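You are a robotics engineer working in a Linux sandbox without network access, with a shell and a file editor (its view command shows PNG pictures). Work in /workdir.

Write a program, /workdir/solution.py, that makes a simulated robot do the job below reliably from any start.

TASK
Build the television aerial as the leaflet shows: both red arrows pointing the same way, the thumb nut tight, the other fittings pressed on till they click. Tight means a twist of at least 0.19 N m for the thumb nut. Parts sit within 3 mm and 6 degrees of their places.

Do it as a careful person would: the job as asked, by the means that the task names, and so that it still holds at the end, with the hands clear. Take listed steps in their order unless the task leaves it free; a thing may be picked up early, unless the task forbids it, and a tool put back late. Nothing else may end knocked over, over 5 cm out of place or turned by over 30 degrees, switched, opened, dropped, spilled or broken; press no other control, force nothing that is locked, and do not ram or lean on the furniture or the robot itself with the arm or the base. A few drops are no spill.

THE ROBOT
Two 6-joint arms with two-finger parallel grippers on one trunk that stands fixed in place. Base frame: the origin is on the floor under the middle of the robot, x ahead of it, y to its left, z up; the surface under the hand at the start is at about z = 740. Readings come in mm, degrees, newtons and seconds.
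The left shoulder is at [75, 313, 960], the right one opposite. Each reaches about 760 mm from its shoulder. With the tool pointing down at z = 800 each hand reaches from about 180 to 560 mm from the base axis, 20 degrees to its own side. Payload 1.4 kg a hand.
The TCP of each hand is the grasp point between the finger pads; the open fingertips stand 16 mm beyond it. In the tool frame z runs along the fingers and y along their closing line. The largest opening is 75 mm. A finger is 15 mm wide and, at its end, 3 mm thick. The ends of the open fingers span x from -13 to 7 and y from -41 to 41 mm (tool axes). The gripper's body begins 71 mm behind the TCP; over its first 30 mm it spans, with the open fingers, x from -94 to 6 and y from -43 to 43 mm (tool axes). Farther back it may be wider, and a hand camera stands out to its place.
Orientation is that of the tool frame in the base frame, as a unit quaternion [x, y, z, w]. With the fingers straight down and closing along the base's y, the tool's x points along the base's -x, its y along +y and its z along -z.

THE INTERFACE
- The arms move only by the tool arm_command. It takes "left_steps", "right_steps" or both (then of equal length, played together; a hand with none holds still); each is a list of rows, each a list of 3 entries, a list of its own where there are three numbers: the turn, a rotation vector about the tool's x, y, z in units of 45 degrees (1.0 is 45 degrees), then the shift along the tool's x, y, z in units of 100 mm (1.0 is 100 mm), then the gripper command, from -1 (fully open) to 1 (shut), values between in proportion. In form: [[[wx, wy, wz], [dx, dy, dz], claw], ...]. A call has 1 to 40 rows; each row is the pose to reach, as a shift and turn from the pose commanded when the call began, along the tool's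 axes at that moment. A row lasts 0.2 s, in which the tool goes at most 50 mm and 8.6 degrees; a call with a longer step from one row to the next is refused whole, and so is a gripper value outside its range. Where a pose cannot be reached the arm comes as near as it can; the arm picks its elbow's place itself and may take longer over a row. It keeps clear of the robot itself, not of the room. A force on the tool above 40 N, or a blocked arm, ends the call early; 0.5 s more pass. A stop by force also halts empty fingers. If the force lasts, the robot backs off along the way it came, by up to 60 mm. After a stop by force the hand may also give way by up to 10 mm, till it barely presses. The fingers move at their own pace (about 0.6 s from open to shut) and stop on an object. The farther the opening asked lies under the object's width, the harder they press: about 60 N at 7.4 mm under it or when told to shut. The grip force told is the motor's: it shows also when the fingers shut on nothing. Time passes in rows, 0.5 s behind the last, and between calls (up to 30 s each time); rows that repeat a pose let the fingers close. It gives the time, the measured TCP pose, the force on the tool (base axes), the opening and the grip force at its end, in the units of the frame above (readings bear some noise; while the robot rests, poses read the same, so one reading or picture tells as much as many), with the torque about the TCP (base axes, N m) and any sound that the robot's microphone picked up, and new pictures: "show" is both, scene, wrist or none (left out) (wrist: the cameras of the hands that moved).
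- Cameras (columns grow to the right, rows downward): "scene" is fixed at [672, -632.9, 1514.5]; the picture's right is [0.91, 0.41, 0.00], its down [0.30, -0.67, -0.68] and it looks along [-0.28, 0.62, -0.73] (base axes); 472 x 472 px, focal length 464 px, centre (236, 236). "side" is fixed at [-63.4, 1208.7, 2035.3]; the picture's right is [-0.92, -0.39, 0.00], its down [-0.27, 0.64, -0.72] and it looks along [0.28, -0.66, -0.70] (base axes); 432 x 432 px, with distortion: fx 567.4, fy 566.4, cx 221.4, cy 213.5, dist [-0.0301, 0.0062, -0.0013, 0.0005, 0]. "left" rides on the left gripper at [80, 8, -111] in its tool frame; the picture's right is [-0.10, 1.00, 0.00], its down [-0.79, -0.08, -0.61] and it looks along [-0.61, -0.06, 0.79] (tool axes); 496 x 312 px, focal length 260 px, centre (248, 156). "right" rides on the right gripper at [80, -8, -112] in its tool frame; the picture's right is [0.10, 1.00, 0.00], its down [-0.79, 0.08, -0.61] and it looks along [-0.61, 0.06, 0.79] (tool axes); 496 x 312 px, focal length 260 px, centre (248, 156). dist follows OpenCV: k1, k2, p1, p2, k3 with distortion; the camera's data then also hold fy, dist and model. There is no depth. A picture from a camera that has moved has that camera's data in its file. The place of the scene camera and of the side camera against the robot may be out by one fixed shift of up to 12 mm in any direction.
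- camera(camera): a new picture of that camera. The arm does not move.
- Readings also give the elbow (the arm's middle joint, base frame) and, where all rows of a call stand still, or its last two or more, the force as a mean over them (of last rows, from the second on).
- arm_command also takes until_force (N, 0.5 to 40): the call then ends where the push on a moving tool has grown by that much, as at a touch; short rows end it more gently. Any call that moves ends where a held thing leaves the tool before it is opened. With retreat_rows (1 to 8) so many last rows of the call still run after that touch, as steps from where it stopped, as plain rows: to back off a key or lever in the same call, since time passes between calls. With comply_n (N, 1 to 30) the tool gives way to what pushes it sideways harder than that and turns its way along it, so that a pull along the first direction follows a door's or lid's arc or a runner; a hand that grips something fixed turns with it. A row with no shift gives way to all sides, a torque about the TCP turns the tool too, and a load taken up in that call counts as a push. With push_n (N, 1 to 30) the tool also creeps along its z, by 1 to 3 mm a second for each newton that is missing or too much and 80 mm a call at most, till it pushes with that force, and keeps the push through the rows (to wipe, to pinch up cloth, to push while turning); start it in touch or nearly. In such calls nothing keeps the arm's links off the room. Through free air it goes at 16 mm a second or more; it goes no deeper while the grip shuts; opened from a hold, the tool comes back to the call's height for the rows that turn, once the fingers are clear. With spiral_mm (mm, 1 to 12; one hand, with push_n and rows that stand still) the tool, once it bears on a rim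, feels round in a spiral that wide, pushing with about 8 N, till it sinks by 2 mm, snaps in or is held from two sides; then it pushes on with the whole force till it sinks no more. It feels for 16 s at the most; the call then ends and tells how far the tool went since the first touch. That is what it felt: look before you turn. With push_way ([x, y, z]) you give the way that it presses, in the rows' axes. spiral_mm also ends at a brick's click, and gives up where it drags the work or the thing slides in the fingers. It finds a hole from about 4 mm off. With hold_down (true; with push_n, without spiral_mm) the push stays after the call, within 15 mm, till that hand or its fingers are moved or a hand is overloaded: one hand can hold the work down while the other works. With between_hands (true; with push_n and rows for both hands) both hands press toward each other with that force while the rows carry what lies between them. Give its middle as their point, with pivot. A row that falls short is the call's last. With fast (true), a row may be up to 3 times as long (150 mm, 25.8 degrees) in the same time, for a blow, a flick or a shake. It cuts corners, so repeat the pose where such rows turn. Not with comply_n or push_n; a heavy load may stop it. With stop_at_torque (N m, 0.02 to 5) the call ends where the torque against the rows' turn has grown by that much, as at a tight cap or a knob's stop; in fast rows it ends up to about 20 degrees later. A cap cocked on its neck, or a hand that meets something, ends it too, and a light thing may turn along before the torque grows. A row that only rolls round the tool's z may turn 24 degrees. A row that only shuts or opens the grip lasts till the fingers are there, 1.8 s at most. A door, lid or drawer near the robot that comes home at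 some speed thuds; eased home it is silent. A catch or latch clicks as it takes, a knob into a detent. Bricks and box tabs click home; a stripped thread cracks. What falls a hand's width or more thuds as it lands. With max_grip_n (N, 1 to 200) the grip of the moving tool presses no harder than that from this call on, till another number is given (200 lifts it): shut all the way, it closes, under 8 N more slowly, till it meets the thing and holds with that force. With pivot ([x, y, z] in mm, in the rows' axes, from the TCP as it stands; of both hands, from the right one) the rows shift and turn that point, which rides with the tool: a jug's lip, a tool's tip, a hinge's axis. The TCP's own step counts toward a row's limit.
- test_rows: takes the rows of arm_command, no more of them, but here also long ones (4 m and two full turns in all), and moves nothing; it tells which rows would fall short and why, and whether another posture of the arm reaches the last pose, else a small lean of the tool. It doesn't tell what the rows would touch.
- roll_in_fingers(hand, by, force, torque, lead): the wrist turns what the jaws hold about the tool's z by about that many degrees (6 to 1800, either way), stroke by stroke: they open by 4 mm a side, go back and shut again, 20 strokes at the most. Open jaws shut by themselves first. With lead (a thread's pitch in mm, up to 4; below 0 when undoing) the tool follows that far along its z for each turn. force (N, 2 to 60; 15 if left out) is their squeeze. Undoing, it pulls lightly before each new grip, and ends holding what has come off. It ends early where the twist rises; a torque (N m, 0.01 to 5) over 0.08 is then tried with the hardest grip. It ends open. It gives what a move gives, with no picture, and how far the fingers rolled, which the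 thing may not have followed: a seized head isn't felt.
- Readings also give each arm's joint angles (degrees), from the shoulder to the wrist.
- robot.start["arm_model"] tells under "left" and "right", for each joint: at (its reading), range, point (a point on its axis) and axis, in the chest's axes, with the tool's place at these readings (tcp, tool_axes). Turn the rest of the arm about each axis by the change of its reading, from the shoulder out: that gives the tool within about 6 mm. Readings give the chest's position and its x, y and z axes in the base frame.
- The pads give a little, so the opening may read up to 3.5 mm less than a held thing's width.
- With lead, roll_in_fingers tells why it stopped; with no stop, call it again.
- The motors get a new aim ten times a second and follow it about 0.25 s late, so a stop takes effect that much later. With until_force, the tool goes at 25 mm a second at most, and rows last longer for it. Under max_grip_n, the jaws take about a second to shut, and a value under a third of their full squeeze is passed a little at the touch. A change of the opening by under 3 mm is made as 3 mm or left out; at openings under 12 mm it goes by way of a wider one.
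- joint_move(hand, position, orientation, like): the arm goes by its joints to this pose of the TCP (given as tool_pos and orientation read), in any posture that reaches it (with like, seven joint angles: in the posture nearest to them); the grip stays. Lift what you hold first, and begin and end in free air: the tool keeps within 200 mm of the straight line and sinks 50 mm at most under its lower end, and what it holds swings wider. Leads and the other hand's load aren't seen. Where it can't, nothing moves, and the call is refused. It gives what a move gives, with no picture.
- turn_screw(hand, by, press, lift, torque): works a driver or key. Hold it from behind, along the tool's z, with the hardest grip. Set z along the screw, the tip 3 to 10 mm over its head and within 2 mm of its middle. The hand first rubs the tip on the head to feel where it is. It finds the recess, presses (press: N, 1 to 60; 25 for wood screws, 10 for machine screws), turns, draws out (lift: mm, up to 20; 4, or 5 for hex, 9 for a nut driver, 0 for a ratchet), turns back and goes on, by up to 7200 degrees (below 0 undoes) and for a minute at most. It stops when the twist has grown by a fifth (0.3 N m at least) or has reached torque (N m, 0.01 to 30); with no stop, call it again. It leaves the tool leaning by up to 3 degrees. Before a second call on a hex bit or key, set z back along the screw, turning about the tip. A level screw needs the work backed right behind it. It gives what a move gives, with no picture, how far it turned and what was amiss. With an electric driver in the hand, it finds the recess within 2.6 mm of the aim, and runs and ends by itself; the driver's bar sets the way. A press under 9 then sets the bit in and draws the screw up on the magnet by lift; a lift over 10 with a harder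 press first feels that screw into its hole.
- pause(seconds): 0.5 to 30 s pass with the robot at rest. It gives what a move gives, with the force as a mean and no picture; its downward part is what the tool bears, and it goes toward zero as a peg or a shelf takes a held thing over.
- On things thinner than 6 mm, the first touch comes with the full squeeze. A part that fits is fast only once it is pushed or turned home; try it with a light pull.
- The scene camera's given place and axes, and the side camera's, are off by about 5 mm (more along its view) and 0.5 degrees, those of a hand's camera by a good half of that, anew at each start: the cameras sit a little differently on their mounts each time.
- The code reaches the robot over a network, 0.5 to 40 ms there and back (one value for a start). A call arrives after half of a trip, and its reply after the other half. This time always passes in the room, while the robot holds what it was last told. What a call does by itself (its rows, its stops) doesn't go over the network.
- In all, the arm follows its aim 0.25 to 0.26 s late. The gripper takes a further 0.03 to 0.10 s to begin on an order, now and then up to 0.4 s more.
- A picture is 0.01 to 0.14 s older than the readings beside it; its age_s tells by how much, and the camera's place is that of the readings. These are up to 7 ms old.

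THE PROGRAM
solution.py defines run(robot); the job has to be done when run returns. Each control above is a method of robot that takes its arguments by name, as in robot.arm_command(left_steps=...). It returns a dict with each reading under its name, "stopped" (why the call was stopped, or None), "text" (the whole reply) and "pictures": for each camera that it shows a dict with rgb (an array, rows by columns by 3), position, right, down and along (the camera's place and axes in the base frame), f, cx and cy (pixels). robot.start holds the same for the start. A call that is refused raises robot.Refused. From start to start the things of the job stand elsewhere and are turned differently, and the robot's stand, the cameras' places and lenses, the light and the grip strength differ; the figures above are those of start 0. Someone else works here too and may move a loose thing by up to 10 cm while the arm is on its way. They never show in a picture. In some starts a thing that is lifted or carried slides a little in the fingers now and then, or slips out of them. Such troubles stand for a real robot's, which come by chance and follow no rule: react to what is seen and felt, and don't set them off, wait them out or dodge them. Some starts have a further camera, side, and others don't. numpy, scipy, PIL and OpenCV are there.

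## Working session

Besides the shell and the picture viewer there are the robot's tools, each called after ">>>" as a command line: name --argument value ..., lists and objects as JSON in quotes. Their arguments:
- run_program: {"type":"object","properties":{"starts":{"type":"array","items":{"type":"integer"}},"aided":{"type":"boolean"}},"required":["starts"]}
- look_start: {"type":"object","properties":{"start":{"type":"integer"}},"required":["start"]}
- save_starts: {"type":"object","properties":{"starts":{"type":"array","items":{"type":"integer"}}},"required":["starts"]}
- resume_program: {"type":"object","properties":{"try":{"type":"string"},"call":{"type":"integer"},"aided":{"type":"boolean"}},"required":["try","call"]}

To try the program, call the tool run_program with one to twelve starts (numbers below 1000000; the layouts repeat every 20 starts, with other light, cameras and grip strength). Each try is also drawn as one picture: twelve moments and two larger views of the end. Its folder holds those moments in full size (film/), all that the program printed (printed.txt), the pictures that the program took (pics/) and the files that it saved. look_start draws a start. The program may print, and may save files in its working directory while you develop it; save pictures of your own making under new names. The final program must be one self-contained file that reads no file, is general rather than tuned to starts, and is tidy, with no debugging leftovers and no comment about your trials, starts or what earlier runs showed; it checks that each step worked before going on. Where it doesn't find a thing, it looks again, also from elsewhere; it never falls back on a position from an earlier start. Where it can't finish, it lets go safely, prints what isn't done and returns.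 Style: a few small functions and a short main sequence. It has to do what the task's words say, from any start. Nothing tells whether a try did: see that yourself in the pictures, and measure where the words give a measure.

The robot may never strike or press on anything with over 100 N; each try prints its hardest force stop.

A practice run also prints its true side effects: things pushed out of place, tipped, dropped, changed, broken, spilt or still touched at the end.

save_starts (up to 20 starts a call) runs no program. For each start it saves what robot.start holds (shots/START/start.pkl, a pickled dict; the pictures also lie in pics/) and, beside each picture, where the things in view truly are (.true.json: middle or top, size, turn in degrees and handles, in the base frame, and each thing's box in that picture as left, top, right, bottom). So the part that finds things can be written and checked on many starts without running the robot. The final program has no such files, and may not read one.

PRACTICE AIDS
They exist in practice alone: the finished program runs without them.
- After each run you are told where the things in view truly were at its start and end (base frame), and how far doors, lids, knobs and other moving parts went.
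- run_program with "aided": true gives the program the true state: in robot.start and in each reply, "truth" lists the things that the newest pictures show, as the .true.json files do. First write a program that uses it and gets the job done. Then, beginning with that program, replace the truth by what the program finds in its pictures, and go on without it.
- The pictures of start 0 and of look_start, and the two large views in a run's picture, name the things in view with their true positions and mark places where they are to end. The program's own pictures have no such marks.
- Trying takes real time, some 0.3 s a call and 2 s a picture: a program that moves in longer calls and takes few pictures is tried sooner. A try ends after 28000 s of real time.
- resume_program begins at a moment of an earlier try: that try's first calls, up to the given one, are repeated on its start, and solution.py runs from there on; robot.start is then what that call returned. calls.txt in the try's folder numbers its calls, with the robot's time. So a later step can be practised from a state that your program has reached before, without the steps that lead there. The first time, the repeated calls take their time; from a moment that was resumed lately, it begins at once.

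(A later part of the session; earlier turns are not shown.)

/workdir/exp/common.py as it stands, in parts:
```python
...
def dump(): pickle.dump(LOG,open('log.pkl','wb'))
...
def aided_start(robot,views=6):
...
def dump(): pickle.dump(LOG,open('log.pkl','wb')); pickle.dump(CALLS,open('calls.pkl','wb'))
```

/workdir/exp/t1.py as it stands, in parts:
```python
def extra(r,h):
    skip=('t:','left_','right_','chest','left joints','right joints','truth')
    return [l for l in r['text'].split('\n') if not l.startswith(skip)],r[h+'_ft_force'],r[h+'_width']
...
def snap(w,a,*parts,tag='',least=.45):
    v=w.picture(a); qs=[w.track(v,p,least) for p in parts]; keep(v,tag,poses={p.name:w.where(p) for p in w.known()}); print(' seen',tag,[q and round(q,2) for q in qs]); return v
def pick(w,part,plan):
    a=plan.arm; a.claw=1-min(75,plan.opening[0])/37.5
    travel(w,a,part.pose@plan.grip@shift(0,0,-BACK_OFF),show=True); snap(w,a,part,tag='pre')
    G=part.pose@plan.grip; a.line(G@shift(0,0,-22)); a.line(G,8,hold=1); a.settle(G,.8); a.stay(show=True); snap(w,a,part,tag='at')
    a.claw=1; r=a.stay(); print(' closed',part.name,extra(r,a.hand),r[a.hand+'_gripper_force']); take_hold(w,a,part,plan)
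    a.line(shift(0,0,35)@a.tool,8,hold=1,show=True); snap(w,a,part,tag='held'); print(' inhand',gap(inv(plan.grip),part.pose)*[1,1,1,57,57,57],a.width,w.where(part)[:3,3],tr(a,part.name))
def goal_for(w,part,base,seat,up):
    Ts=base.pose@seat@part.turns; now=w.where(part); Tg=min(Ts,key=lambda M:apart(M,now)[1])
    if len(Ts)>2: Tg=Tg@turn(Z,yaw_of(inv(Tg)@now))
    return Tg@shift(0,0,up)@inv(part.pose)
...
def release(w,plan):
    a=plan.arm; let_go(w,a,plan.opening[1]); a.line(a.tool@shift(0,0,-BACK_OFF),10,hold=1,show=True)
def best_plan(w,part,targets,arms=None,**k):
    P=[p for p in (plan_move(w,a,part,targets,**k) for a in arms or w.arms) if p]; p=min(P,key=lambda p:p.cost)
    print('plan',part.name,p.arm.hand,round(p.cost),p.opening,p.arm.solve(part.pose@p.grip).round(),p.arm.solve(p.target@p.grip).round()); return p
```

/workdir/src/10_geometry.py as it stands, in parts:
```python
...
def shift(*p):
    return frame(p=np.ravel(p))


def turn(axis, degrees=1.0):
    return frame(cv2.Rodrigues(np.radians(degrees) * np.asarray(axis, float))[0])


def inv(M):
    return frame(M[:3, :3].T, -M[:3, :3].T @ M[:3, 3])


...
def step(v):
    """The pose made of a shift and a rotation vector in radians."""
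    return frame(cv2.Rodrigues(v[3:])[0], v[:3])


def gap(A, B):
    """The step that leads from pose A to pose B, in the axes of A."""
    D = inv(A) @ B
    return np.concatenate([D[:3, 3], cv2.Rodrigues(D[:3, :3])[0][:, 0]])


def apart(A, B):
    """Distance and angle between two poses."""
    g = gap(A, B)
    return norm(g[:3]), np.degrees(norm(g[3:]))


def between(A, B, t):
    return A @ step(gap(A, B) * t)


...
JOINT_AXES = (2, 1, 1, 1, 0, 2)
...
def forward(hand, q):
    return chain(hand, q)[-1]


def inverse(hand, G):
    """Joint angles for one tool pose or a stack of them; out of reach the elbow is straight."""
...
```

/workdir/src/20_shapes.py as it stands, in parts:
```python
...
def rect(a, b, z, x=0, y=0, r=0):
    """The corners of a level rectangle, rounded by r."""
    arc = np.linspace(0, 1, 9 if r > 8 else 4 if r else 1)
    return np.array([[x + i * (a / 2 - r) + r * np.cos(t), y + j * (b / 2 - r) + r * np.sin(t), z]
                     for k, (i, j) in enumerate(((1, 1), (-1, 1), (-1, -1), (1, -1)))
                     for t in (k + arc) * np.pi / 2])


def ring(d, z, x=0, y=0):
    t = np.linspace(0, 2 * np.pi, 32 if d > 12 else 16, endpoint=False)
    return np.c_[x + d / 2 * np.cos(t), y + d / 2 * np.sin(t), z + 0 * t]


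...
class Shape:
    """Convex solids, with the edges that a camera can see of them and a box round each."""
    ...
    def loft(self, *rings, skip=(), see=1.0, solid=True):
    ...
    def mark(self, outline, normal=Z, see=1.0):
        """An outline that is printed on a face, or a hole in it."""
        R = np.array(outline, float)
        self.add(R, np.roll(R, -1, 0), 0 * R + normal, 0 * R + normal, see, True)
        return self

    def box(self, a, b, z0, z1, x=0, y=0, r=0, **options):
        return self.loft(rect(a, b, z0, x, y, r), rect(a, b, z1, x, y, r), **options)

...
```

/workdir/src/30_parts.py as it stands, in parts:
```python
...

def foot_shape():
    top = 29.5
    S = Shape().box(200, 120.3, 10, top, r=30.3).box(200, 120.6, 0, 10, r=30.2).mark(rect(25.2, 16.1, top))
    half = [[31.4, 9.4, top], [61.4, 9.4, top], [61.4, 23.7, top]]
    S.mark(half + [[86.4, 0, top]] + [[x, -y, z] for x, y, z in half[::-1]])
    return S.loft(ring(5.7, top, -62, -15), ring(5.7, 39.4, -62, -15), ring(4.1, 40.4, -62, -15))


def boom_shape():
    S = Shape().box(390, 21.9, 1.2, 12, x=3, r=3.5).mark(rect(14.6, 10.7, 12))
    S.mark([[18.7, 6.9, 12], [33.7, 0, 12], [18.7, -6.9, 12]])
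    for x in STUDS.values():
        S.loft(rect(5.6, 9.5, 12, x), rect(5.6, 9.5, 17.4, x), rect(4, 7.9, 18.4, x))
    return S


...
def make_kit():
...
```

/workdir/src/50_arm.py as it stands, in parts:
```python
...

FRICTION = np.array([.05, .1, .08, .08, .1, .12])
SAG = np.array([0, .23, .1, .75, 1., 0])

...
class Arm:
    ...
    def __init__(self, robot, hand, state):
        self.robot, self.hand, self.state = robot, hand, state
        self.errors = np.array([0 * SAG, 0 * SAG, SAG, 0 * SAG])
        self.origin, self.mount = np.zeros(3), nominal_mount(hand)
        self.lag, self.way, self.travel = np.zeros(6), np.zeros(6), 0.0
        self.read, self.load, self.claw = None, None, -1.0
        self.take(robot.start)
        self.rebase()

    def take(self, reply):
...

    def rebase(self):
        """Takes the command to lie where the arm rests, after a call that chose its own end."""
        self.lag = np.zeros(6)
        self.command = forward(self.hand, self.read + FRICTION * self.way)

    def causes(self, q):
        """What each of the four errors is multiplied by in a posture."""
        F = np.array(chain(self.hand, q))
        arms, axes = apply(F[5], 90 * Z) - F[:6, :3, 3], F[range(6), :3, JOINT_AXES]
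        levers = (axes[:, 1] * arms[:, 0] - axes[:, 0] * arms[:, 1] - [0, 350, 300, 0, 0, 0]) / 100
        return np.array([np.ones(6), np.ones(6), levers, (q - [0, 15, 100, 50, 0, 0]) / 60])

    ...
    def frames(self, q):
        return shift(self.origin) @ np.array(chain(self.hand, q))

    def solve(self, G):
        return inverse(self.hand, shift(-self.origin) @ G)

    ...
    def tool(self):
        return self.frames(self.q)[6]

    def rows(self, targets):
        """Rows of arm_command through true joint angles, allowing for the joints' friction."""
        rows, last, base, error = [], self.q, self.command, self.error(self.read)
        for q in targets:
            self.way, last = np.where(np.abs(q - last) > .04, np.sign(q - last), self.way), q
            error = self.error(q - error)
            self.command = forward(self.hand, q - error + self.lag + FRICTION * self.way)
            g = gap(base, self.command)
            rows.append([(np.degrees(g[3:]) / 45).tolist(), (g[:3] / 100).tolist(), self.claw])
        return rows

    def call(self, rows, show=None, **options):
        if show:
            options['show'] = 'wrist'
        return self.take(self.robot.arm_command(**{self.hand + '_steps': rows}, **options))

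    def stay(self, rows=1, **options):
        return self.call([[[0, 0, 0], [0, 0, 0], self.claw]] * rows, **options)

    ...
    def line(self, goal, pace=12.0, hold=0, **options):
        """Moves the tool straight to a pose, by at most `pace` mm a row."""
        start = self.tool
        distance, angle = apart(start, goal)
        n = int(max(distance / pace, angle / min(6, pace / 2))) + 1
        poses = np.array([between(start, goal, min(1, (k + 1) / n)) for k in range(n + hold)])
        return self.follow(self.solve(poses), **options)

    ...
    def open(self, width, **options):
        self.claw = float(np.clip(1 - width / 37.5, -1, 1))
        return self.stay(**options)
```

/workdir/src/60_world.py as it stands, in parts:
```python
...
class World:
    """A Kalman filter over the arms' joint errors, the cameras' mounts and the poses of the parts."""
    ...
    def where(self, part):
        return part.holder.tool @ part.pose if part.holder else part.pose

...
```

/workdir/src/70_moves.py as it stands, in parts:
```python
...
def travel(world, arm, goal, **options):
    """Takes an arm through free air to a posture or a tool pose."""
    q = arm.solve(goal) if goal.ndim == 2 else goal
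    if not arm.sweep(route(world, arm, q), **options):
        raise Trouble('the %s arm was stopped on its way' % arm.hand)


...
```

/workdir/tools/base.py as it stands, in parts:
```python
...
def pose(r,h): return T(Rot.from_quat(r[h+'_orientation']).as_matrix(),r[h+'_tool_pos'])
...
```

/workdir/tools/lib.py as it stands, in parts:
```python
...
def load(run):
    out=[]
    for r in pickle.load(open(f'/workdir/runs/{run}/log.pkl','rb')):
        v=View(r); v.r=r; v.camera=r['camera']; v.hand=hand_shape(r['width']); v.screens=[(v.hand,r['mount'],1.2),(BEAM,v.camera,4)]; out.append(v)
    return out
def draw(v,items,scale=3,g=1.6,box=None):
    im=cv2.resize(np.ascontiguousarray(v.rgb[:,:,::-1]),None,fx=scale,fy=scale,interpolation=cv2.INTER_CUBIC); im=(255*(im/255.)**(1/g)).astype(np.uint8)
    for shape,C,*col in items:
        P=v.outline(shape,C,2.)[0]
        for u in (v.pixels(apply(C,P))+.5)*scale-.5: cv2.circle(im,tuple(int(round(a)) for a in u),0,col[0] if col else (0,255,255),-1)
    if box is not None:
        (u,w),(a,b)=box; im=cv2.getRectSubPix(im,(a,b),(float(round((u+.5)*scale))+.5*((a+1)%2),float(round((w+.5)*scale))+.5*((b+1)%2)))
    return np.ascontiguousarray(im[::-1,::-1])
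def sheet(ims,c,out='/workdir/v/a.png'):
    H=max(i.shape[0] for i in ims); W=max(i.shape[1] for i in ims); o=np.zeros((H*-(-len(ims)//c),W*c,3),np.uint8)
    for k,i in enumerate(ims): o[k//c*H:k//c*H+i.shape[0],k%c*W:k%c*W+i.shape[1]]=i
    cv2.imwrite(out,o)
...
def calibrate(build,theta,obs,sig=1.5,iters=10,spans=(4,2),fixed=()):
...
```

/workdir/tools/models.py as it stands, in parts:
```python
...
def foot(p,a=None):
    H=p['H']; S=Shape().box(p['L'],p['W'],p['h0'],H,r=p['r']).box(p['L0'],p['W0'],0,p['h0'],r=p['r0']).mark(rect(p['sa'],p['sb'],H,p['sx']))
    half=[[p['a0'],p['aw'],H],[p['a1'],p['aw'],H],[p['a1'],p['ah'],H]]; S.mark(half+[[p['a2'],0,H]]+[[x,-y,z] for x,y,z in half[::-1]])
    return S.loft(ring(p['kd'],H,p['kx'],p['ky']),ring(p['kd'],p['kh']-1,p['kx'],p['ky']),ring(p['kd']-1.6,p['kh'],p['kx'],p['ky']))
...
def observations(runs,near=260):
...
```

```bash
cd /workdir && grep -n "def foot" -A14 tools/models.py | head -40; grep -n "^def " tools/models.py; cat > /tmp/a.py <<'EOF'
exec(open('/workdir/tools/lib.py').read())
V=load('011_start3'); K=make_kit()
print([v.r['tag'] for v in V])
ims=[]
for v in V:
    if v.r['tag'] in('foot',) and len(ims)<4 and v.r['hand']=='right':
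        ims.append(draw(v,[],2))
sheet(ims,2)
EOF
python /tmp/a.py
```

```text
2:def foot(p,a=None):
3-    H=p['H']; S=Shape().box(p['L'],p['W'],p['h0'],H,r=p['r']).box(p['L0'],p['W0'],0,p['h0'],r=p['r0']).mark(rect(p['sa'],p['sb'],H,p['sx']))
4-    half=[[p['a0'],p['aw'],H],[p['a1'],p['aw'],H],[p['a1'],p['ah'],H]]; S.mark(half+[[p['a2'],0,H]]+[[x,-y,z] for x,y,z in half[::-1]])
5-    return S.loft(ring(p['kd'],H,p['kx'],p['ky']),ring(p['kd'],p['kh']-1,p['kx'],p['ky']),ring(p['kd']-1.6,p['kh'],p['kx'],p['ky']))
6-def boom(p,a=None):
7-    H=p['H']; S=Shape().box(p['L'],p['W'],p['z0'],H,x=p['x'],r=p['r']).mark(rect(p['ha'],p['hb'],H)).mark([[p['a0'],p['aw'],H],[p['a1'],0,H],[p['a0'],-p['aw'],H]])
8-    for k in range(9):
9-        x=p[f's{k}']; S.loft(rect(p['sa'],p['sb'],H,x),rect(p['sa'],p['sb'],p['sh']-1,x),rect(p['sa']-1.6,p['sb']-1.6,p['sh'],x))
10-    return S
11-def mast(p,a=None): return Shape().box(p['a'],p['b'],0,p['h1'],skip=(0,)).box(p['ta'],p['tb'],p['h1'],p['h2']).disc(p['d'],p['h2'],p['h3'],see=.4)
12-def rod(p,L):
13-    S=Shape().box(p['a'],p['b'],0,p['h']).mark(rect(p['sa'],p['sb'],0),-Z)
14-    for s in (1,-1): S.bar(p['d'],(0,s*p['b']/2,p['z']),(0,s*(L+p['dl'])/2,p['z']),skip=(0,),see=.2)
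15-    return S
16-def dipole(p,a=None):
2:def foot(p,a=None):
6:def boom(p,a=None):
11:def mast(p,a=None): return Shape().box(p['a'],p['b'],0,p['h1'],skip=(0,)).box(p['ta'],p['tb'],p['h1'],p['h2']).disc(p['d'],p['h2'],p['h3'],see=.4)
12:def rod(p,L):
16:def dipole(p,a=None):
22:def reflector(p,a=None):
27:def lid(p,a=None): return Shape().box(p['a'],p['b'],p['z'],p['h'],r=p['r']).box(p['pa'],p['pb'],0,p['z'])
28:def washer(p,a=None): return Shape().disc(p['d'],0,p['h']).mark(ring(p['i'],p['h']))
29:def nut(p,a=None): return Shape().disc(p['d'],0,p['h']).mark(ring(p['b'],p['h'])).mark(ring(p['i'],p['h']))
30:def knob(p,a=None): return Shape().disc(p['d'],0,p['h'])
38:def kind(n): return 'rod' if n in ROD_LENGTHS else n
39:def shape_of(n): f,p=M[kind(n)]; return f(p,ROD_LENGTHS.get(n))
40:def pri(*s): return np.linalg.inv(spread(*s))
41:def candidates(n,t):
45:def observations(runs,near=260):
['foot', 'foot', 'foot', 'foot', 'foot', 'foot', 'foot', 'foot', 'pre', 'at', 'held', 'hover', 'near', 'pushed']
```

View /workdir/v/a.png

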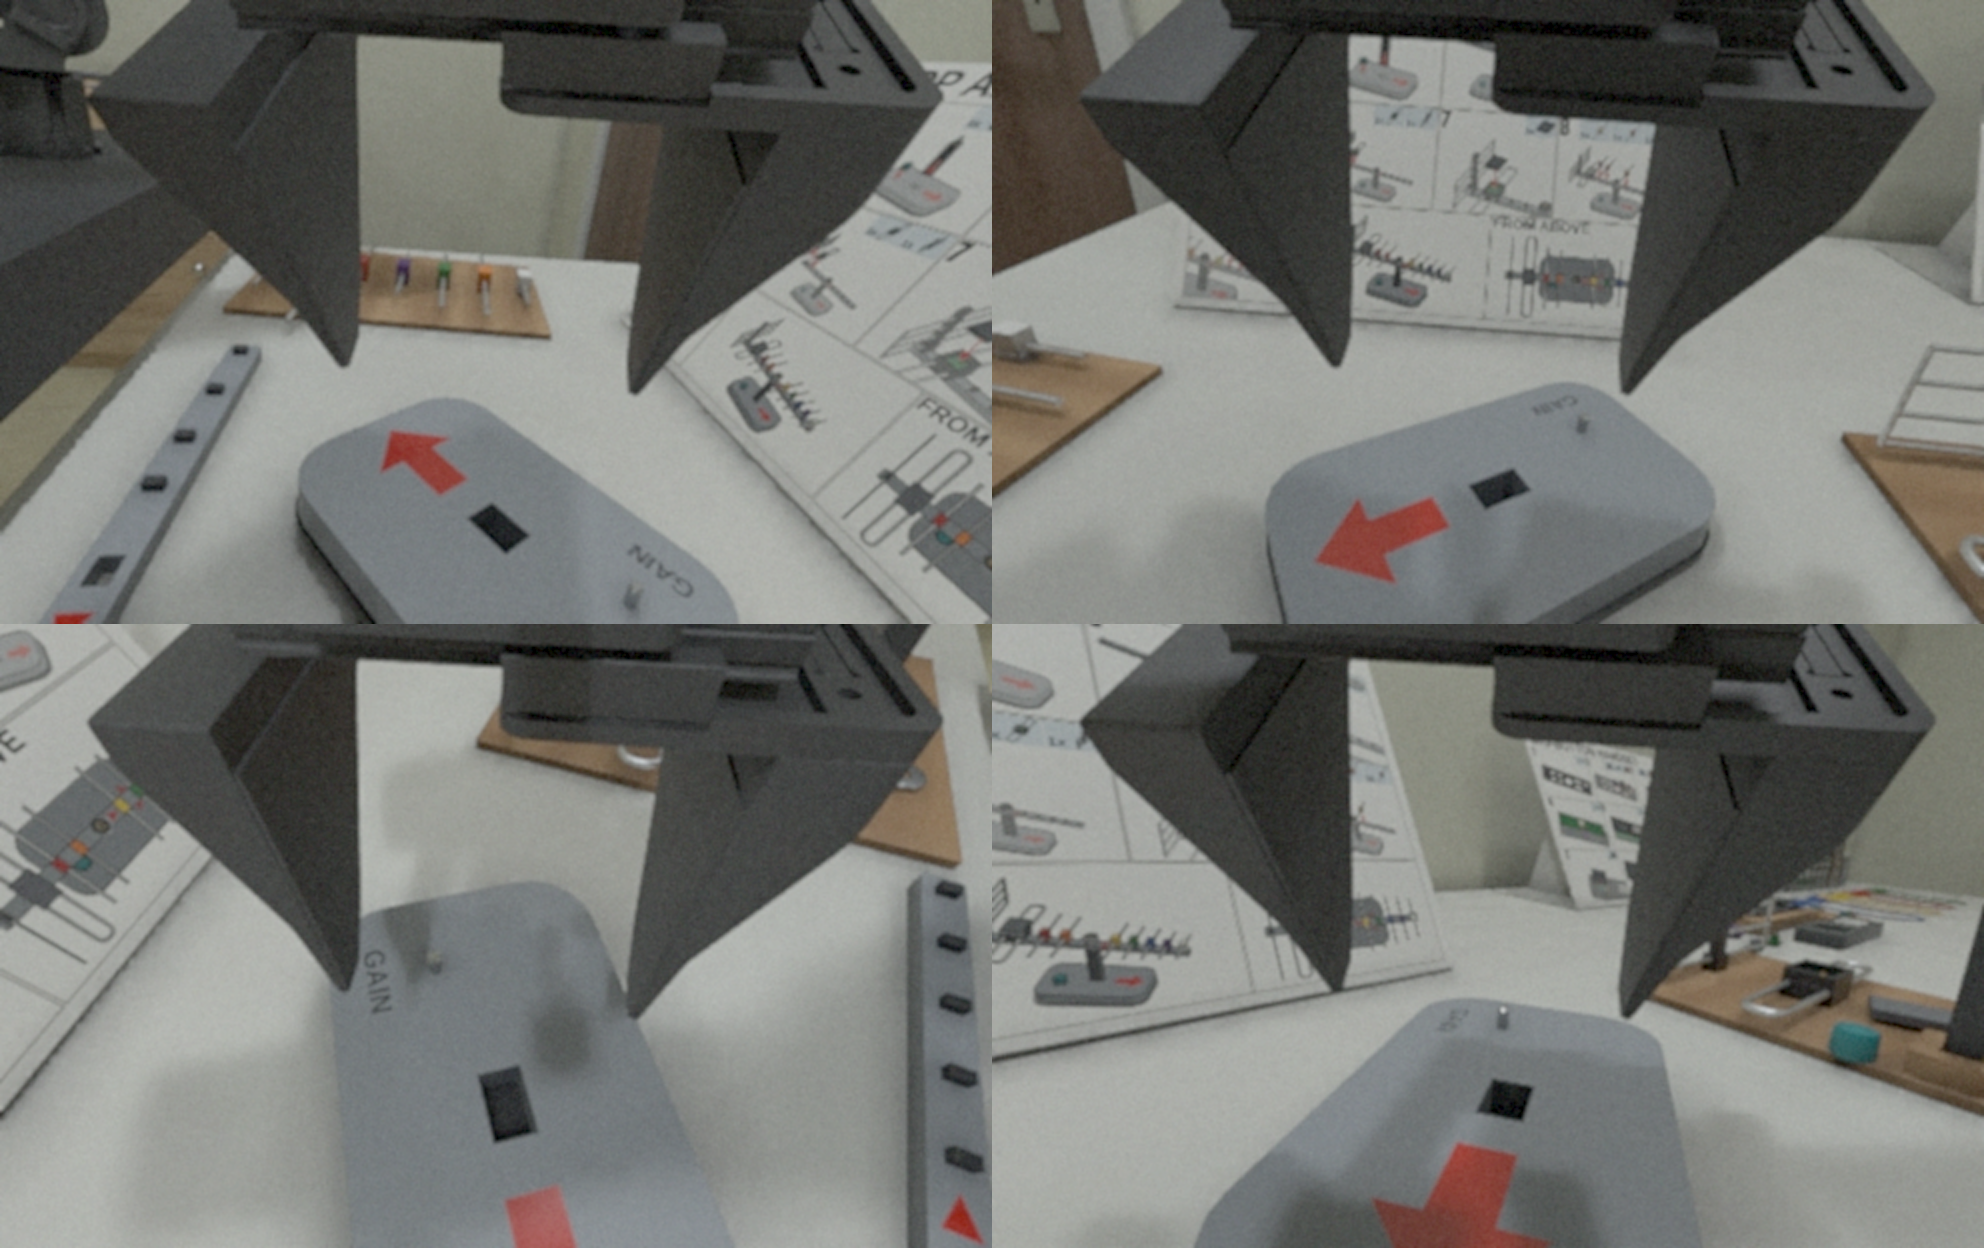

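```bash
cd /workdir && sed -n 30,80p tools/models.py | cut -c1-420
```

```text
def knob(p,a=None): return Shape().disc(p['d'],0,p['h'])
M=dict(foot=(foot,dict(L=200,W=120.3,H=29.5,h0=10,r=30.3,L0=200,W0=120.6,r0=30.2,sa=25.2,sb=16.05,sx=0,a0=31.5,a1=61.5,a2=86.5,aw=9.4,ah=23.9,kd=5.5,kx=-62,ky=-15.1,kh=40.2)),
 boom=(boom,dict(L=390,W=22,H=12,z0=1.2,x=3,r=3.5,ha=14.6,hb=10.7,a0=18.7,a1=33.7,aw=6.9,sa=5.6,sb=9.5,sh=18.4,**{f's{k}':x for k,x in enumerate((-178,-128,-82,-46,46,81,116,151,186))})),
 mast=(mast,dict(a=24.5,b=15.5,h1=109,ta=13.7,tb=9.7,h2=119.5,d=5.5,h3=133.5)),
 rod=(rod,dict(a=14,b=20,h=24,sa=7,sb=11,d=4.5,z=13,dl=0)),
 dipole=(dipole,dict(a=36,b=48,h=24,t=2.8,pa=22,pb=33,pz=16,dd=6,dz=18,dy=10,d=4.5,x=11.4,z=15)),
 reflector=(reflector,dict(a=14,b=23,h=14.5,pa=9.5,pb=15,H=98,d=4,x=0,y=105.4,ed=3.2,z0=12,z1=34,z2=56,z3=78)),
 lid=(lid,dict(a=36,b=48,z=6,h=13,r=2,pa=28,pb=40)),washer=(washer,dict(d=25,h=4.6,i=6)),nut=(nut,dict(d=26.2,h=14,b=12,i=5.3)),knob=(knob,dict(d=22,h=16)))
def kind(n): return 'rod' if n in ROD_LENGTHS else n
def shape_of(n): f,p=M[kind(n)]; return f(p,ROD_LENGTHS.get(n))
def pri(*s): return np.linalg.inv(spread(*s))
def candidates(n,t):
    if not t['tilt']: return [truth_pose(n,t)]
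    if n in ROD_LENGTHS and t['tilt']==90: return [shift(t['centre'])@turn(Z,t['yaw'])@turn(Y,s*90)@shift(0,0,-12) for s in (1,-1)]
    return []
def observations(runs,near=260):
    obs=[]; SH={n:shape_of(n) for n in list(NAMES.values())+list(ROD_LENGTHS)}
    for run in runs:
        s=int(run.split('start')[1]); th=start_truth(s); last=None
        for i,v in enumerate(load(run)):
            if last is not None and np.abs(v.r['read']-last).max()<1.5: continue
            last=v.r['read']; v.run=run; v.i=i
            v.screens+=[(SH[n],inv(c)@v.camera,4) for n,t in th.items() for c in candidates(n,t)[:1] if n in('mast','reflector')]; v.screens=[(S,B,g if g!=4 or S is BEAM else 2) for S,B,g in v.screens]
            for n,t in th.items():
                best=None
                for O in candidates(n,t):
                    C0=inv(v.camera)@O; P=v.outline(SH[n],C0)[0]
                    if len(P)<30 or norm(apply(C0,P)).mean()>near*(1.4 if n in('foot','boom') else 1): continue
                    C=v.slide(SH[n],C0,min(14,2600/norm(apply(C0,P)).mean()))[1]
                    C,H,q,k=v.fit(SH[n],C,pri(5,5,5,1.5,1.5,1.5),(5,4,3))
                    if best is None or q>best['q0']: best=dict(view=v,name=n,C=C,C0=C0,O=O,H=H,q0=q,n=k,arg=ROD_LENGTHS.get(n),prior=pri(5,5,5,1.5,1.5,1.5))
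                if best: obs.append(best)
            v.slope_maps=None; v.screens=v.screens[:2]
    return obs
```

```bash
cd /workdir && python - <<'EOF'
s=open('tools/models.py').read()
s=s.replace("dict(L=200,W=120.3,H=29.5,h0=10,r=30.3,L0=200,W0=120.6,r0=30.2,sa=25.2,sb=16.05,sx=0,a0=31.5,a1=61.5,a2=86.5,aw=9.4,ah=23.9,kd=5.5,kx=-62,ky=-15.1,kh=40.2)","dict(L=200,W=120.3,H=28,h0=4,r=30.3,L0=204,W0=124,r0=32,sa=25.2,sb=16.05,sx=0,a0=31.5,a1=61.5,a2=86.5,aw=9.4,ah=23.9,kd=5.5,kx=-62,ky=-15.1,kh=39)")
open('tools/models.py','w').write(s)
EOF
cat > /tmp/a.py <<'EOF'
exec(open('/workdir/tools/lib.py').read()); exec(open('/workdir/tools/models.py').read())
obs=[o for o in observations(['008_start3','008_start4']) if o['name']=='foot' and o['q0']>.5]
print(len(obs),np.mean([o['q0'] for o in obs]))
calibrate(foot,M['foot'][1],obs,fixed=('H',))
EOF
time python /tmp/a.py
```

```text
Traceback (most recent call last):
  File "/tmp/a.py", line 1, in <module>
    exec(open('/workdir/tools/lib.py').read()); exec(open('/workdir/tools/models.py').read())
                                                ~~~~^^^^^^^^^^^^^^^^^^^^^^^^^^^^^^^^^^^^^^^^^
  File "<string>", line 1, in <module>
ModuleNotFoundError: No module named 'lib'

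real	0m0.114s
user	0m0.165s
sys	0m0.024s
```

```bash
cd /workdir && sed -i "1s|.*|import sys; sys.path.insert(0,'/workdir/tools'); from models import *|" /tmp/a.py && time python /tmp/a.py
```

```text
44 0.7304436331529025
44 rms,quality [0.37 0.76] L=203.78±0.39 W=122.30±0.24 h0=0.51±0.05 r=30.64±0.10 L0=207.80±0.42 W0=126.09±0.26 r0=32.59±0.15 sa=25.64±0.08 sb=16.32±0.06 sx=0.14±0.06 a0=32.15±0.09 a1=62.70±0.13 a2=88.13±0.18 aw=9.55±0.03 ah=24.17±0.09 kd=5.75±0.07 kx=-63.20±0.13 ky=-15.41±0.07 kh=39.09±0.09
  mean shift [-0.32 -1.1  -2.06  0.2   0.    0.52] sd [3.24 3.36 3.2  0.57 0.54 0.6 ]
real	0m16.106s
user	0m15.308s
sys	0m0.876s
```

```bash
cd /workdir && python - <<'EOF'
s=open('src/30_parts.py').read()
a=s.index('def foot_shape'); b=s.index('def boom_shape')
s=s[:a]+'''def foot_shape():
    top = 28.3
    S = Shape().box(200, 120, 1.3, top, r=30).box(204, 123.8, 0, 1.3, r=32).mark(rect(25.2, 16, top))
    half = [[31.5, 9.4, top], [61.5, 9.4, top], [61.5, 23.7, top]]
    S.mark(half + [[86.5, 0, top]] + [[x, -y, z] for x, y, z in half[::-1]])
    return S.loft(ring(5.7, top, -62, -15), ring(5.7, 38.2, -62, -15), ring(4.1, 39.2, -62, -15))


'''+s[b:]
open('src/30_parts.py','w').write(s)
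s=open('src/50_arm.py').read()
s=s.replace('''FRICTION = np.array([.05, .1, .08, .08, .1, .12])
''','''FRICTION = np.array([.1, .15, .15, .12, .12, .15])
STIFFNESS = np.radians([80, 80, 80, 10, 10, 10])
''')
a=s.index('    def rebase'); b=s.index('    def causes')
s=s[:a]+'''    def give(self, force, point, torque=(0, 0, 0)):
        """How far the joints' aims must lead for the tool to press with a force at a point."""
        F = self.frames(self.q)
        moments = np.cross(point - F[:6, :3, 3], force) / 1000 + torque
        return (F[range(6), :3, JOINT_AXES] * moments).sum(1) / STIFFNESS

    def rebase(self):
        """Works out the commanded pose from the motors' load, after a call that chose its own end."""
        self.stay(4)
        lead = self.give(-self.force, self.tool[:3, 3], -np.array(self.reply[self.hand + '_torque']))
        self.command, self.lag = forward(self.hand, self.read + lead), np.zeros(6)

'''+s[b:]
s=s.replace('''        self.take(robot.start)
        self.rebase()
''','''        self.take(robot.start)
        self.command = forward(hand, self.read)
''')
a=s.index('    def rows'); b=s.index('    def call')
s=s[:a]+'''    def rows(self, targets, friction=FRICTION):
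        """Rows of arm_command through true joint angles, allowing for the joints' friction."""
        rows, last, base, error = [], self.q, self.command, self.error(self.read)
        for q in targets:
            self.way, last = np.where(np.abs(q - last) > .04, np.sign(q - last), self.way), q
            error = self.error(q - error)
            self.command = forward(self.hand, q - error + self.lag + friction * self.way)
            g = gap(base, self.command)
            rows.append([(np.degrees(g[3:]) / 45).tolist(), (g[:3] / 100).tolist(), self.claw])
        return rows

'''+s[b:]
open('src/50_arm.py','w').write(s)
EOF
cat > exp/t2.py <<'EOF'
import os
def err(w,part,base,seat): return gap(goal_for(w,part,base,seat,0)@part.pose,w.where(part))*[1,1,1,57.3,57.3,57.3]
def raw(a,Q,**o): return a.call(a.rows(np.array(Q),0),**o)
SH=np.array([1,1,-1,1,1,1.])
def shake(a,G,amp=.7,n=12,**o):
    q=a.solve(G); a.lag=np.zeros(6); return raw(a,[q+SH*amp*(-1)**k*(1-k/n) for k in range(n)]+[q],**o)
def creep(a,G0,G1,pace=.7,**o):
    n=int(apart(G0,G1)[0]/pace)+1; Q=a.solve(np.array([between(G0,G1,k/n) for k in range(n+1)])); d=np.clip((Q[-1]-Q[0])/.3,-1,1)*FRICTION
    return raw(a,list(Q[1:]+d)+[Q[-1]+d],**o)
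def lean(a,q,F,p,n=3,**o):
    q0=inverse(a.hand,a.command); q0=q0+a.error(q0); q1=q+a.give(np.array(F,float),p)
    return raw(a,[q0+(q1-q0)*min(1,(k+1)/n) for k in range(n+1)],**o)
def save(w,name):
    r=w.robot; w.robot=None
    for a in w.arms: a.robot=None; a.reply={k:v for k,v in a.reply.items() if k!='pictures'}
    pickle.dump(w,open(name+'.pkl','wb')); w.robot=r
    for a in w.arms: a.robot=r
    print('saved',name,'t',max(a.reply['t'] for a in w.arms))
def snd(a): return [l for l in extra(a.reply,a.hand)[0] if l]
EOF
cat > exp/e2.py <<'EOF'
def run(robot):
    try:
        w,th=aided_start(robot,3); L,R=w.arms; K=w.parts; foot,mast=K['foot'],K['mast']; a=R
        seat=shift(0,0,28.3)
        plan=best_plan(w,mast,foot.pose@shift(0,0,8)@mast.turns,[R]); pick(w,mast,plan)
        travel(w,a,shift(0,0,40)@plan.target@inv(mast.pose),show=True); snap(w,a,foot,mast,tag='hover')
        offs=[(0,0),(0,0),(.6,0),(-.6,0),(0,.6),(0,-.6),(1.2,0),(-1.2,0),(0,1.2),(0,-1.2),(0,0),(0,0),(0,0),(0,0),(0,0)]
        for k,off in enumerate(offs):
            S=seat@shift(*off,0)
            a.line(goal_for(w,mast,foot,S,5),4); shake(a,goal_for(w,mast,foot,S,5),show=k<2)
            if k<2: snap(w,a,foot,mast,tag='near'); shake(a,goal_for(w,mast,foot,S,5))
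            e0=err(w,mast,foot,seat); G=lambda z:goal_for(w,mast,foot,S,z)
            creep(a,G(5),G(1.5)); e1=err(w,mast,foot,seat); creep(a,G(1.5),G(-5)); e2=err(w,mast,foot,seat)
            print(off,e0[:3],e1[:3],e2,a.force,snd(a))
            if k>=10 and e2[2]<-3: break
            creep(a,G(-5),G(4),2)
        z=-5
        while z>-40:
            creep(a,G(z),G(z-3),1); z-=3; e=err(w,mast,foot,seat); print(z,e,a.force,snd(a))
            if e[2]-z>4: break
        for F in (4,6,8,10,13,16,20,25,30):
            lean(a,a.q,(0,0,-F),w.where(mast)[:3,3]); print(F,err(w,mast,foot,seat),a.force,snd(a),tr(a,'mast'))
            if snd(a): break
        lean(a,a.q,(0,0,0),w.where(mast)[:3,3],show=True); print(err(w,mast,foot,seat),a.force,tr(a,'mast'))
        q=a.q; p=w.where(mast)[:3,3]
        for F in (2,4,6,8,11):
            lean(a,q,(0,0,F),p,show=True); print('up',F,err(w,mast,foot,seat),a.force,snd(a),tr(a,'mast'),tr(a,'foot'))
            if a.tool[2,3]-forward('right',q)[2,3]-a.origin[2]>4: break
        lean(a,q,(0,0,0),p); release(w,plan); save(w,'mast')
    finally: dump()
EOF
./mk t1 t2 e2
```

```text
(no output)
```

>>> run_program --starts '[3]' --aided true

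```text
start 3: the program crashed; ended at 215 s after 102 calls; force stops 0; side effects: none; picture: runs/014_start3/film.png
truly, at the start (base frame, mm): aerial foot middle [379.0, -1.0, 759.0], turned 125.0 degrees; aerial boom middle [214.0, -3.0, 749.0], turned -93.0 degrees; thick washer middle [220.0, -278.0, 750.0], turned 90.0 degrees; aerial mast middle [280.0, -248.0, 815.0], turned -90.0 degrees; gain knob middle [324.0, -226.0, 756.0], turned 103.0 degrees; thumb nut middle [220.0, -338.0, 755.0], turned 90.0 degrees; reflector grid middle [455.0, -328.0, 797.0], turned 0.0 degrees; loop dipole middle [375.0, -328.0, 760.0], turned 0.0 degrees; dipole lid middle [314.0, -319.0, 754.0], turned 106.0 degrees; director rod middle [297.0, 343.0, 760.0], turned -6.0 degrees; director rod middle [422.0, 330.0, 760.0], turned -6.0 degrees; director rod middle [257.0, 300.0, 755.0], turned 170.0 degrees; director rod middle [380.0, 334.0, 760.0], turned -6.0 degrees; director rod middle [213.0, 352.0, 760.0], turned -6.0 degrees; director rod middle [338.0, 338.0, 760.0], turned -6.0 degrees; director rod middle [464.0, 325.0, 760.0], turned -6.0 degrees
truly, at the end (base frame, mm): aerial foot middle [379.0, -1.0, 759.0], turned 125.0 degrees; aerial boom middle [214.0, -3.0, 749.0], turned -93.0 degrees; thick washer middle [220.0, -278.0, 750.0], turned 90.0 degrees; aerial mast middle [379.0, -1.0, 815.0], turned -56.0 degrees; gain knob middle [324.0, -226.0, 756.0], turned 103.0 degrees; thumb nut middle [220.0, -338.0, 755.0], turned 90.0 degrees; reflector grid middle [455.0, -328.0, 797.0], turned 0.0 degrees; loop dipole middle [375.0, -328.0, 760.0], turned 0.0 degrees; dipole lid middle [314.0, -319.0, 754.0], turned 106.0 degrees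; director rod middle [297.0, 343.0, 760.0], turned -6.0 degrees; director rod middle [422.0, 330.0, 760.0], turned -6.0 degrees; director rod middle [257.0, 300.0, 755.0], turned 170.0 degrees; director rod middle [380.0, 334.0, 760.0], turned -6.0 degrees; director rod middle [213.0, 352.0, 760.0], turned -6.0 degrees; director rod middle [338.0, 338.0, 760.0], turned -6.0 degrees; director rod middle [464.0, 325.0, 760.0], turned -6.0 degrees
0.8] []
-17 [ -0.87   0.87 -17.36   0.15   0.19  -0.03] [0.9 0.1 0.2] []
-20 [ -0.96   0.94 -18.26   0.16   0.19   0.07] [-0.3 -0.1  1.2] []
-23 [ -0.74   1.14 -18.43   0.25   0.24  -0.04] [1.4 1.  3.5] []
4 [  0.02   0.88 -18.48   0.35   0.28  -0.05] [-1.3 -0.4  3.6] [] ([379.0, 0.0, 816.0], -56.0, 0, [749.0, 883.0])
6 [  0.13   0.69 -18.67   0.35   0.28  -0.05] [-0.9 -0.3  6.4] [] ([379.0, 0.0, 816.0], -56.0, 0, [749.0, 883.0])
8 [  0.2    0.21 -18.79   0.3    0.37  -0.04] [-0.8 -0.4  7.7] [] ([379.0, 0.0, 816.0], -56.0, 0, [749.0, 883.0])
10 [  0.58   0.26 -18.97   0.36   0.27  -0.05] [-1.1  0.3 10.5] [] ([379.0, 0.0, 816.0], -56.0, 0, [749.0, 883.0])
13 [  0.03   0.26 -19.28   0.57   0.38   0.03] [ 0.7  0.6 14.8] [] ([379.0, -1.0, 816.0], -56.0, 0, [749.0, 883.0])
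16 [  0.2   -0.57 -20.45   0.37   0.28   0.05] [ 0.3  0.5 17.1] ['heard: snap'] ([379.0, -1.0, 815.0], -56.0, 0, [748.0, 882.0])
[ -0.23   1.15 -19.61   0.77   0.48   0.01] [-0.5 -0.5 -0.5] ([379.0, -1.0, 815.0], -56.0, 0, [748.0, 882.0])
up 2 [ -0.28   1.62 -19.34   0.95   0.59  -0.17] [ 1.6  1.  -1.2] [] ([379.0, -1.0, 815.0], -56.0, 0, [748.0, 882.0]) ([379.0, -1.0, 759.0], 125.0, 0, [740.0, 779.0])
up 4 [ -0.18   1.92 -18.65   0.95   0.59  -0.17] [ 1.1  1.1 -2.4] [] ([379.0, -1.0, 815.0], -56.0, 0, [748.0, 882.0]) ([379.0, -1.0, 759.0], 125.0, 0, [740.0, 779.0])
up 6 [ -0.15   2.13 -18.46   1.14   0.68  -0.29] [ 1.4  1.8 -6. ] [] ([379.0, -1.0, 815.0], -56.0, 0, [748.0, 882.0]) ([379.0, -1.0, 760.0], 125.0, 0, [740.0, 779.0])
up 8 [ -0.56   2.28 -18.37   1.14   0.69  -0.29] [ 1.4  2.  -7. ] [] ([379.0, -1.0, 815.0], -56.0, 0, [748.0, 882.0]) ([379.0, -1.0, 760.0], 125.0, 0, [740.0, 779.0])
up 11 [  0.01   2.51 -18.27   1.14   0.68  -0.29] [ -0.9  -1.7 -10.5] [] ([379.0, -1.0, 815.0], -56.0, 0, [748.0, 882.0]) ([379.0, -1.0, 760.0], 125.0, 0, [740.0, 779.0])
Traceback (most recent call last):
  File "solution.py", line 1107, in run
    lean(a,q,(0,0,0),p); release(w,plan); save(w,'mast')
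                                          ~~~~^^^^^^^^^^
  File "solution.py", line 1075, in save
    pickle.dump(w,open(name+'.pkl','wb')); w.robot=r
    ~~~~~~~~~~~^^^^^^^^^^^^^^^^^^^^^^^^^^
_pickle.PicklingError: Can't pickle <class '<run_path>.World'>: import of module '<run_path>' failed
```

```bash
cd /workdir; cat runs/014_start3/printed.txt | head -40
```

```text
mount 0.8741354593531203
mount 0.8682314951279991
left 0.8125577414289578 [ 0.49 -0.07  0.02 -0.06  0.71  2.  ] [-1.17  1.76  1.05]
right 0.7239376177042404 [ 0.29 -0.55 -0.17 -3.91  1.29 -0.51] [-19.27  -0.41   0.85]
plan mast right 6 (31.6, 31.6) [ 15.   2. 133.  43. -10. -74.] [ 43.  45.  71.  63. -10. -82.]
 seen pre [np.float64(0.56)]
 seen at [np.float64(0.61)]
 closed mast ([], [0.5, 1.0, 1.7], 15.2) 58.0
 seen held [np.float64(0.64)]
 inhand [ 3.54  1.34  3.43  0.87 -1.11  0.9 ] 15.2 [ 279.09 -251.69  783.34] ([278.0, -249.0, 849.0], -90.0, 1, [782.0, 915.0])
 seen hover [np.float64(0.67), np.float64(0.68)]
 seen near [np.float64(0.73), np.float64(0.64)]
(0, 0) [-1.05 -1.58  3.23] [ 0.2  -1.32  0.73] [-0.82 -0.57 -5.53  0.19  0.17  0.01] [-0.5 -0.3  0.1] []
 seen near [np.float64(0.74), np.float64(0.64)]
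(0, 0) [-0.95 -1.19  3.49] [-0.69 -1.37  0.69] [-0.56 -1.28  0.49 -0.07  0.1  -0.17] [0.7 1.9 4.1] []
(0.6, 0) [-0.83 -0.99  3.97] [-1.7  -0.73  1.18] [-1.1   0.19 -4.52  0.22  0.09  0.21] [0.5 0.2 0.3] []
(-0.6, 0) [-0.39 -1.2   1.93] [-0.15 -0.98  1.39] [-0.19  0.33 -4.99  0.05  0.13 -0.02] [-0.8 -0.2 -0.3] []
(0, 0.6) [-0.59 -1.73  4.07] [-0.32 -1.79  0.91] [-0.54 -1.67  0.54  0.03  0.15 -0.18] [1.3 0.  3.2] []
(0, -0.6) [-0.35 -0.19  1.19] [-0.34 -0.69  0.7 ] [ 0.   -0.91  0.51 -0.27  0.24 -0.14] [2.7 1.7 4.5] []
(1.2, 0) [-2.07 -1.18  2.93] [-2.05 -0.71  0.86] [-1.63 -0.7   0.72  0.03  0.16 -0.18] [1.4 0.8 4.1] []
(-1.2, 0) [ 0.46 -1.33  1.71] [ 0.88 -1.31  0.68] [ 0.91 -1.28  0.44  0.03  0.13 -0.18] [0.3 0.5 4. ] []
(0, 1.2) [-0.02 -3.33  1.75] [-0.14 -1.92  1.61] [-0.2  -1.89  0.65  0.03  0.15 -0.18] [0.9 0.6 3.4] []
(0, -1.2) [-1.19  0.37  2.52] [-0.8   0.08 -0.55] [-0.34  1.16 -5.41  0.05  0.13 -0.02] [-0.3  0.4 -0.4] []
(0, 0) [-0.1  -0.85  2.78] [-0.12 -0.73  0.87] [-0.35 -0.46  0.65  0.1   0.04  0.07] [-0.2  0.9  3.9] []
(0, 0) [-0.8  -1.04  0.73] [-0.45 -0.3   1.56] [-0.7   0.78 -5.46  0.15  0.19 -0.03] [ 0.3  0.  -0.1] []
-8 [-0.49  0.99 -8.72  0.25  0.23 -0.04] [0.2 0.3 0.1] []
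-11 [ -0.55   0.79 -11.56   0.15   0.19  -0.03] [-1.5 -1.4  0.6] []
-14 [ -0.38   0.67 -14.36   0.15   0.18  -0.03] [-1.4 -0.5 -0.8] []
-17 [ -0.87   0.87 -17.36   0.15   0.19  -0.03] [0.9 0.1 0.2] []
-20 [ -0.96   0.94 -18.26   0.16   0.19   0.07] [-0.3 -0.1  1.2] []
-23 [ -0.74   1.14 -18.43   0.25   0.24  -0.04] [1.4 1.  3.5] []
4 [  0.02   0.88 -18.48   0.35   0.28  -0.05] [-1.3 -0.4  3.6] [] ([379.0, 0.0, 816.0], -56.0, 0, [749.0, 883.0])
6 [  0.13   0.69 -18.67   0.35   0.28  -0.05] [-0.9 -0.3  6.4] [] ([379.0, 0.0, 816.0], -56.0, 0, [749.0, 883.0])
8 [  0.2    0.21 -18.79   0.3    0.37  -0.04] [-0.8 -0.4  7.7] [] ([379.0, 0.0, 816.0], -56.0, 0, [749.0, 883.0])
10 [  0.58   0.26 -18.97   0.36   0.27  -0.05] [-1.1  0.3 10.5] [] ([379.0, 0.0, 816.0], -56.0, 0, [749.0, 883.0])
13 [  0.03   0.26 -19.28   0.57   0.38   0.03] [ 0.7  0.6 14.8] [] ([379.0, -1.0, 816.0], -56.0, 0, [749.0, 883.0])
16 [  0.2   -0.57 -20.45   0.37   0.28   0.05] [ 0.3  0.5 17.1] ['heard: snap'] ([379.0, -1.0, 815.0], -56.0, 0, [748.0, 882.0])
[ -0.23   1.15 -19.61   0.77   0.48   0.01] [-0.5 -0.5 -0.5] ([379.0, -1.0, 815.0], -56.0, 0, [748.0, 882.0])
up 2 [ -0.28   1.62 -19.34   0.95   0.59  -0.17] [ 1.6  1.  -1.2] [] ([379.0, -1.0, 815.0], -56.0, 0, [748.0, 882.0]) ([379.0, -1.0, 759.0], 125.0, 0, [740.0, 779.0])
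up 4 [ -0.18   1.92 -18.65   0.95   0.59  -0.17] [ 1.1  1.1 -2.4] [] ([379.0, -1.0, 815.0], -56.0, 0, [748.0, 882.0]) ([379.0, -1.0, 759.0], 125.0, 0, [740.0, 779.0])
```

```bash
cd /workdir && python - <<'EOF'
s=open('exp/t2.py').read()
a=s.index('def save'); b=s.index('def snd')
s=s[:a]+s[b:]
open('exp/t2.py','w').write(s)
EOF
cat >> exp/common.py <<'EOF'
import glob
def save(w,tag='',**more):
    t=max(a.reply['t'] for a in w.arms)
    ref=lambda v:('@arm',v.hand) if isinstance(v,Arm) else ('@part',v.name) if isinstance(v,Part) else v
    S=dict(P=w.P,more=more,tag=tag,arms=[{k:ref(v) for k,v in vars(a).items() if k not in('robot','reply')} for a in w.arms],
           parts={n:{k:ref(v) for k,v in vars(p).items() if k not in('shape','ways','turns','middle')} for n,p in w.parts.items()},
           world={k:v for k,v in vars(w).items() if k not in('robot','arms','parts','P','views')})
    pickle.dump(S,open('state_%.1f.pkl'%t,'wb')); print('SAVED',tag,'%.1f'%t)
def restore(robot):
    fs=sorted(glob.glob('/workdir/runs/*/state_%.1f.pkl'%robot.start['t']))
    if not fs: return None
    S=pickle.load(open(fs[-1],'rb')); w=World(robot); w.P=S['P']; print('RESTORED',fs[-1],S['tag'])
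    A={a.hand:a for a in w.arms}
    un=lambda v:(A if v[0]=='@arm' else w.parts)[v[1]] if isinstance(v,tuple) and len(v)==2 and isinstance(v[0],str) and v[0][:1]=='@' else v
    for a,d in zip(w.arms,S['arms']): vars(a).update({k:un(v) for k,v in d.items()})
    for n,d in S['parts'].items(): vars(w.parts[n]).update({k:un(v) for k,v in d.items()})
    vars(w).update(S['world']); w.more=S['more']
    return w
EOF
cat >> exp/t2.py <<'EOF'
def via(a,keys,Gof,**o):
    """keys: (n rows, x,y,z, tx,ty,yaw); friction by direction"""
    P=[];last=np.array(keys[0][1:],float)
    for n,*v in keys:
        v=np.array(v,float); P+=[last+(v-last)*(k+1)/n for k in range(n)]; last=v
    Q=a.solve(np.array([Gof(shift(p[:3])@step(np.r_[0,0,0,np.radians(p[3:])])) for p in P]))
    return a.call(a.rows(Q),**o)
def relag(a,g=.6): a.lag=a.lag+g*(inverse(a.hand,a.command)-a.read-FRICTION*a.way-a.lag)
EOF
cat > exp/e3.py <<'EOF'
def run(robot):
    try:
        w,th=aided_start(robot,3); L,R=w.arms; K=w.parts; foot,mast=K['foot'],K['mast']; a=R; rng=np.random.default_rng(1)
        seat=shift(0,0,28.3)
        plan=best_plan(w,mast,foot.pose@shift(0,0,8)@mast.turns,[R]); pick(w,mast,plan)
        travel(w,a,shift(0,0,40)@plan.target@inv(mast.pose),show=True); snap(w,a,foot,mast,tag='hover')
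        a.line(goal_for(w,mast,foot,seat,4),4,hold=1,show=True); snap(w,a,foot,mast,tag='near'); save(w,'near')
        S0=goal_for(w,mast,foot,seat,0)@mast.pose
        for mode in ('tilt3','tilt5','tap','wob'):
          res=[]
          for k in range(10):
            r=np.random.default_rng(k); off=r.normal(0,.9,2); yaw=r.normal(0,.8)
            Gof=lambda M:S0@shift(*off,0)@turn(Z,yaw)@M@inv(mast.pose)
            via(a,[(3,0,0,5,0,0,0),(3,0,0,3,0,0,0),(1,0,0,3,0,0,0)],Gof); relag(a)
            if mode[:4]=='tilt':
                t=float(mode[4]); tx,ty=-t*.8,t*.6
                via(a,[(2,-1.3,-1.3,3,tx,ty,0),(5,-1.3,-1.3,-3,tx,ty,0),(6,6,6,-3.5,tx,ty,0),(5,4,4,-5,0,0,0),(3,0,0,-6,0,0,0),(1,0,0,-6,0,0,0)],Gof)
            elif mode=='tap':
                via(a,[(1,0,0,2,0,0,0)]+[(2,(.5+j/7)*np.cos(j*.9),(.5+j/7)*np.sin(j*.9),-5 if j%2==0 else .5,0,0,np.sin(j*.7)) for j in range(19)]+[(1,0,0,-6,0,0,0)],Gof)
            else:
                via(a,[(1,0,0,2,0,0,0),(3,0,0,-3,0,0,0)]+[(1,A*np.cos(j*.8),A*np.sin(j*.8),-3.5,-A*.4*np.sin(j*.8),A*.4*np.cos(j*.8),0) for j in range(32) for A in [min(1.5+j/3,6,(33-j)*.8)]]+[(3,0,0,-6,0,0,0)],Gof)
            e=gap(S0,w.where(mast)); res.append((off.round(1).tolist(),round(yaw,1),e[:3].round(1).tolist()))
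            via(a,[(1,0,0,-3,0,0,0),(4,0,0,5,0,0,0)],Gof)
          print(mode,sum(r[2][2]<-2 for r in res),' '.join('%s%.1f'%('+' if r[2][2]<-2 else '-',0)[0] + str(r[2]) for r in res))
        print([(r[0],float(r[1])) for r in res])
    finally: dump()
EOF
sed -i "s/'%s%.1f'%('+' if r\[2\]\[2\]<-2 else '-',0)\[0\] + str(r\[2\])/('+' if r[2][2]<-2 else '-')+str(r[2])/" exp/e3.py; ./mk t1 t2 e3
```

```text
(no output)
```

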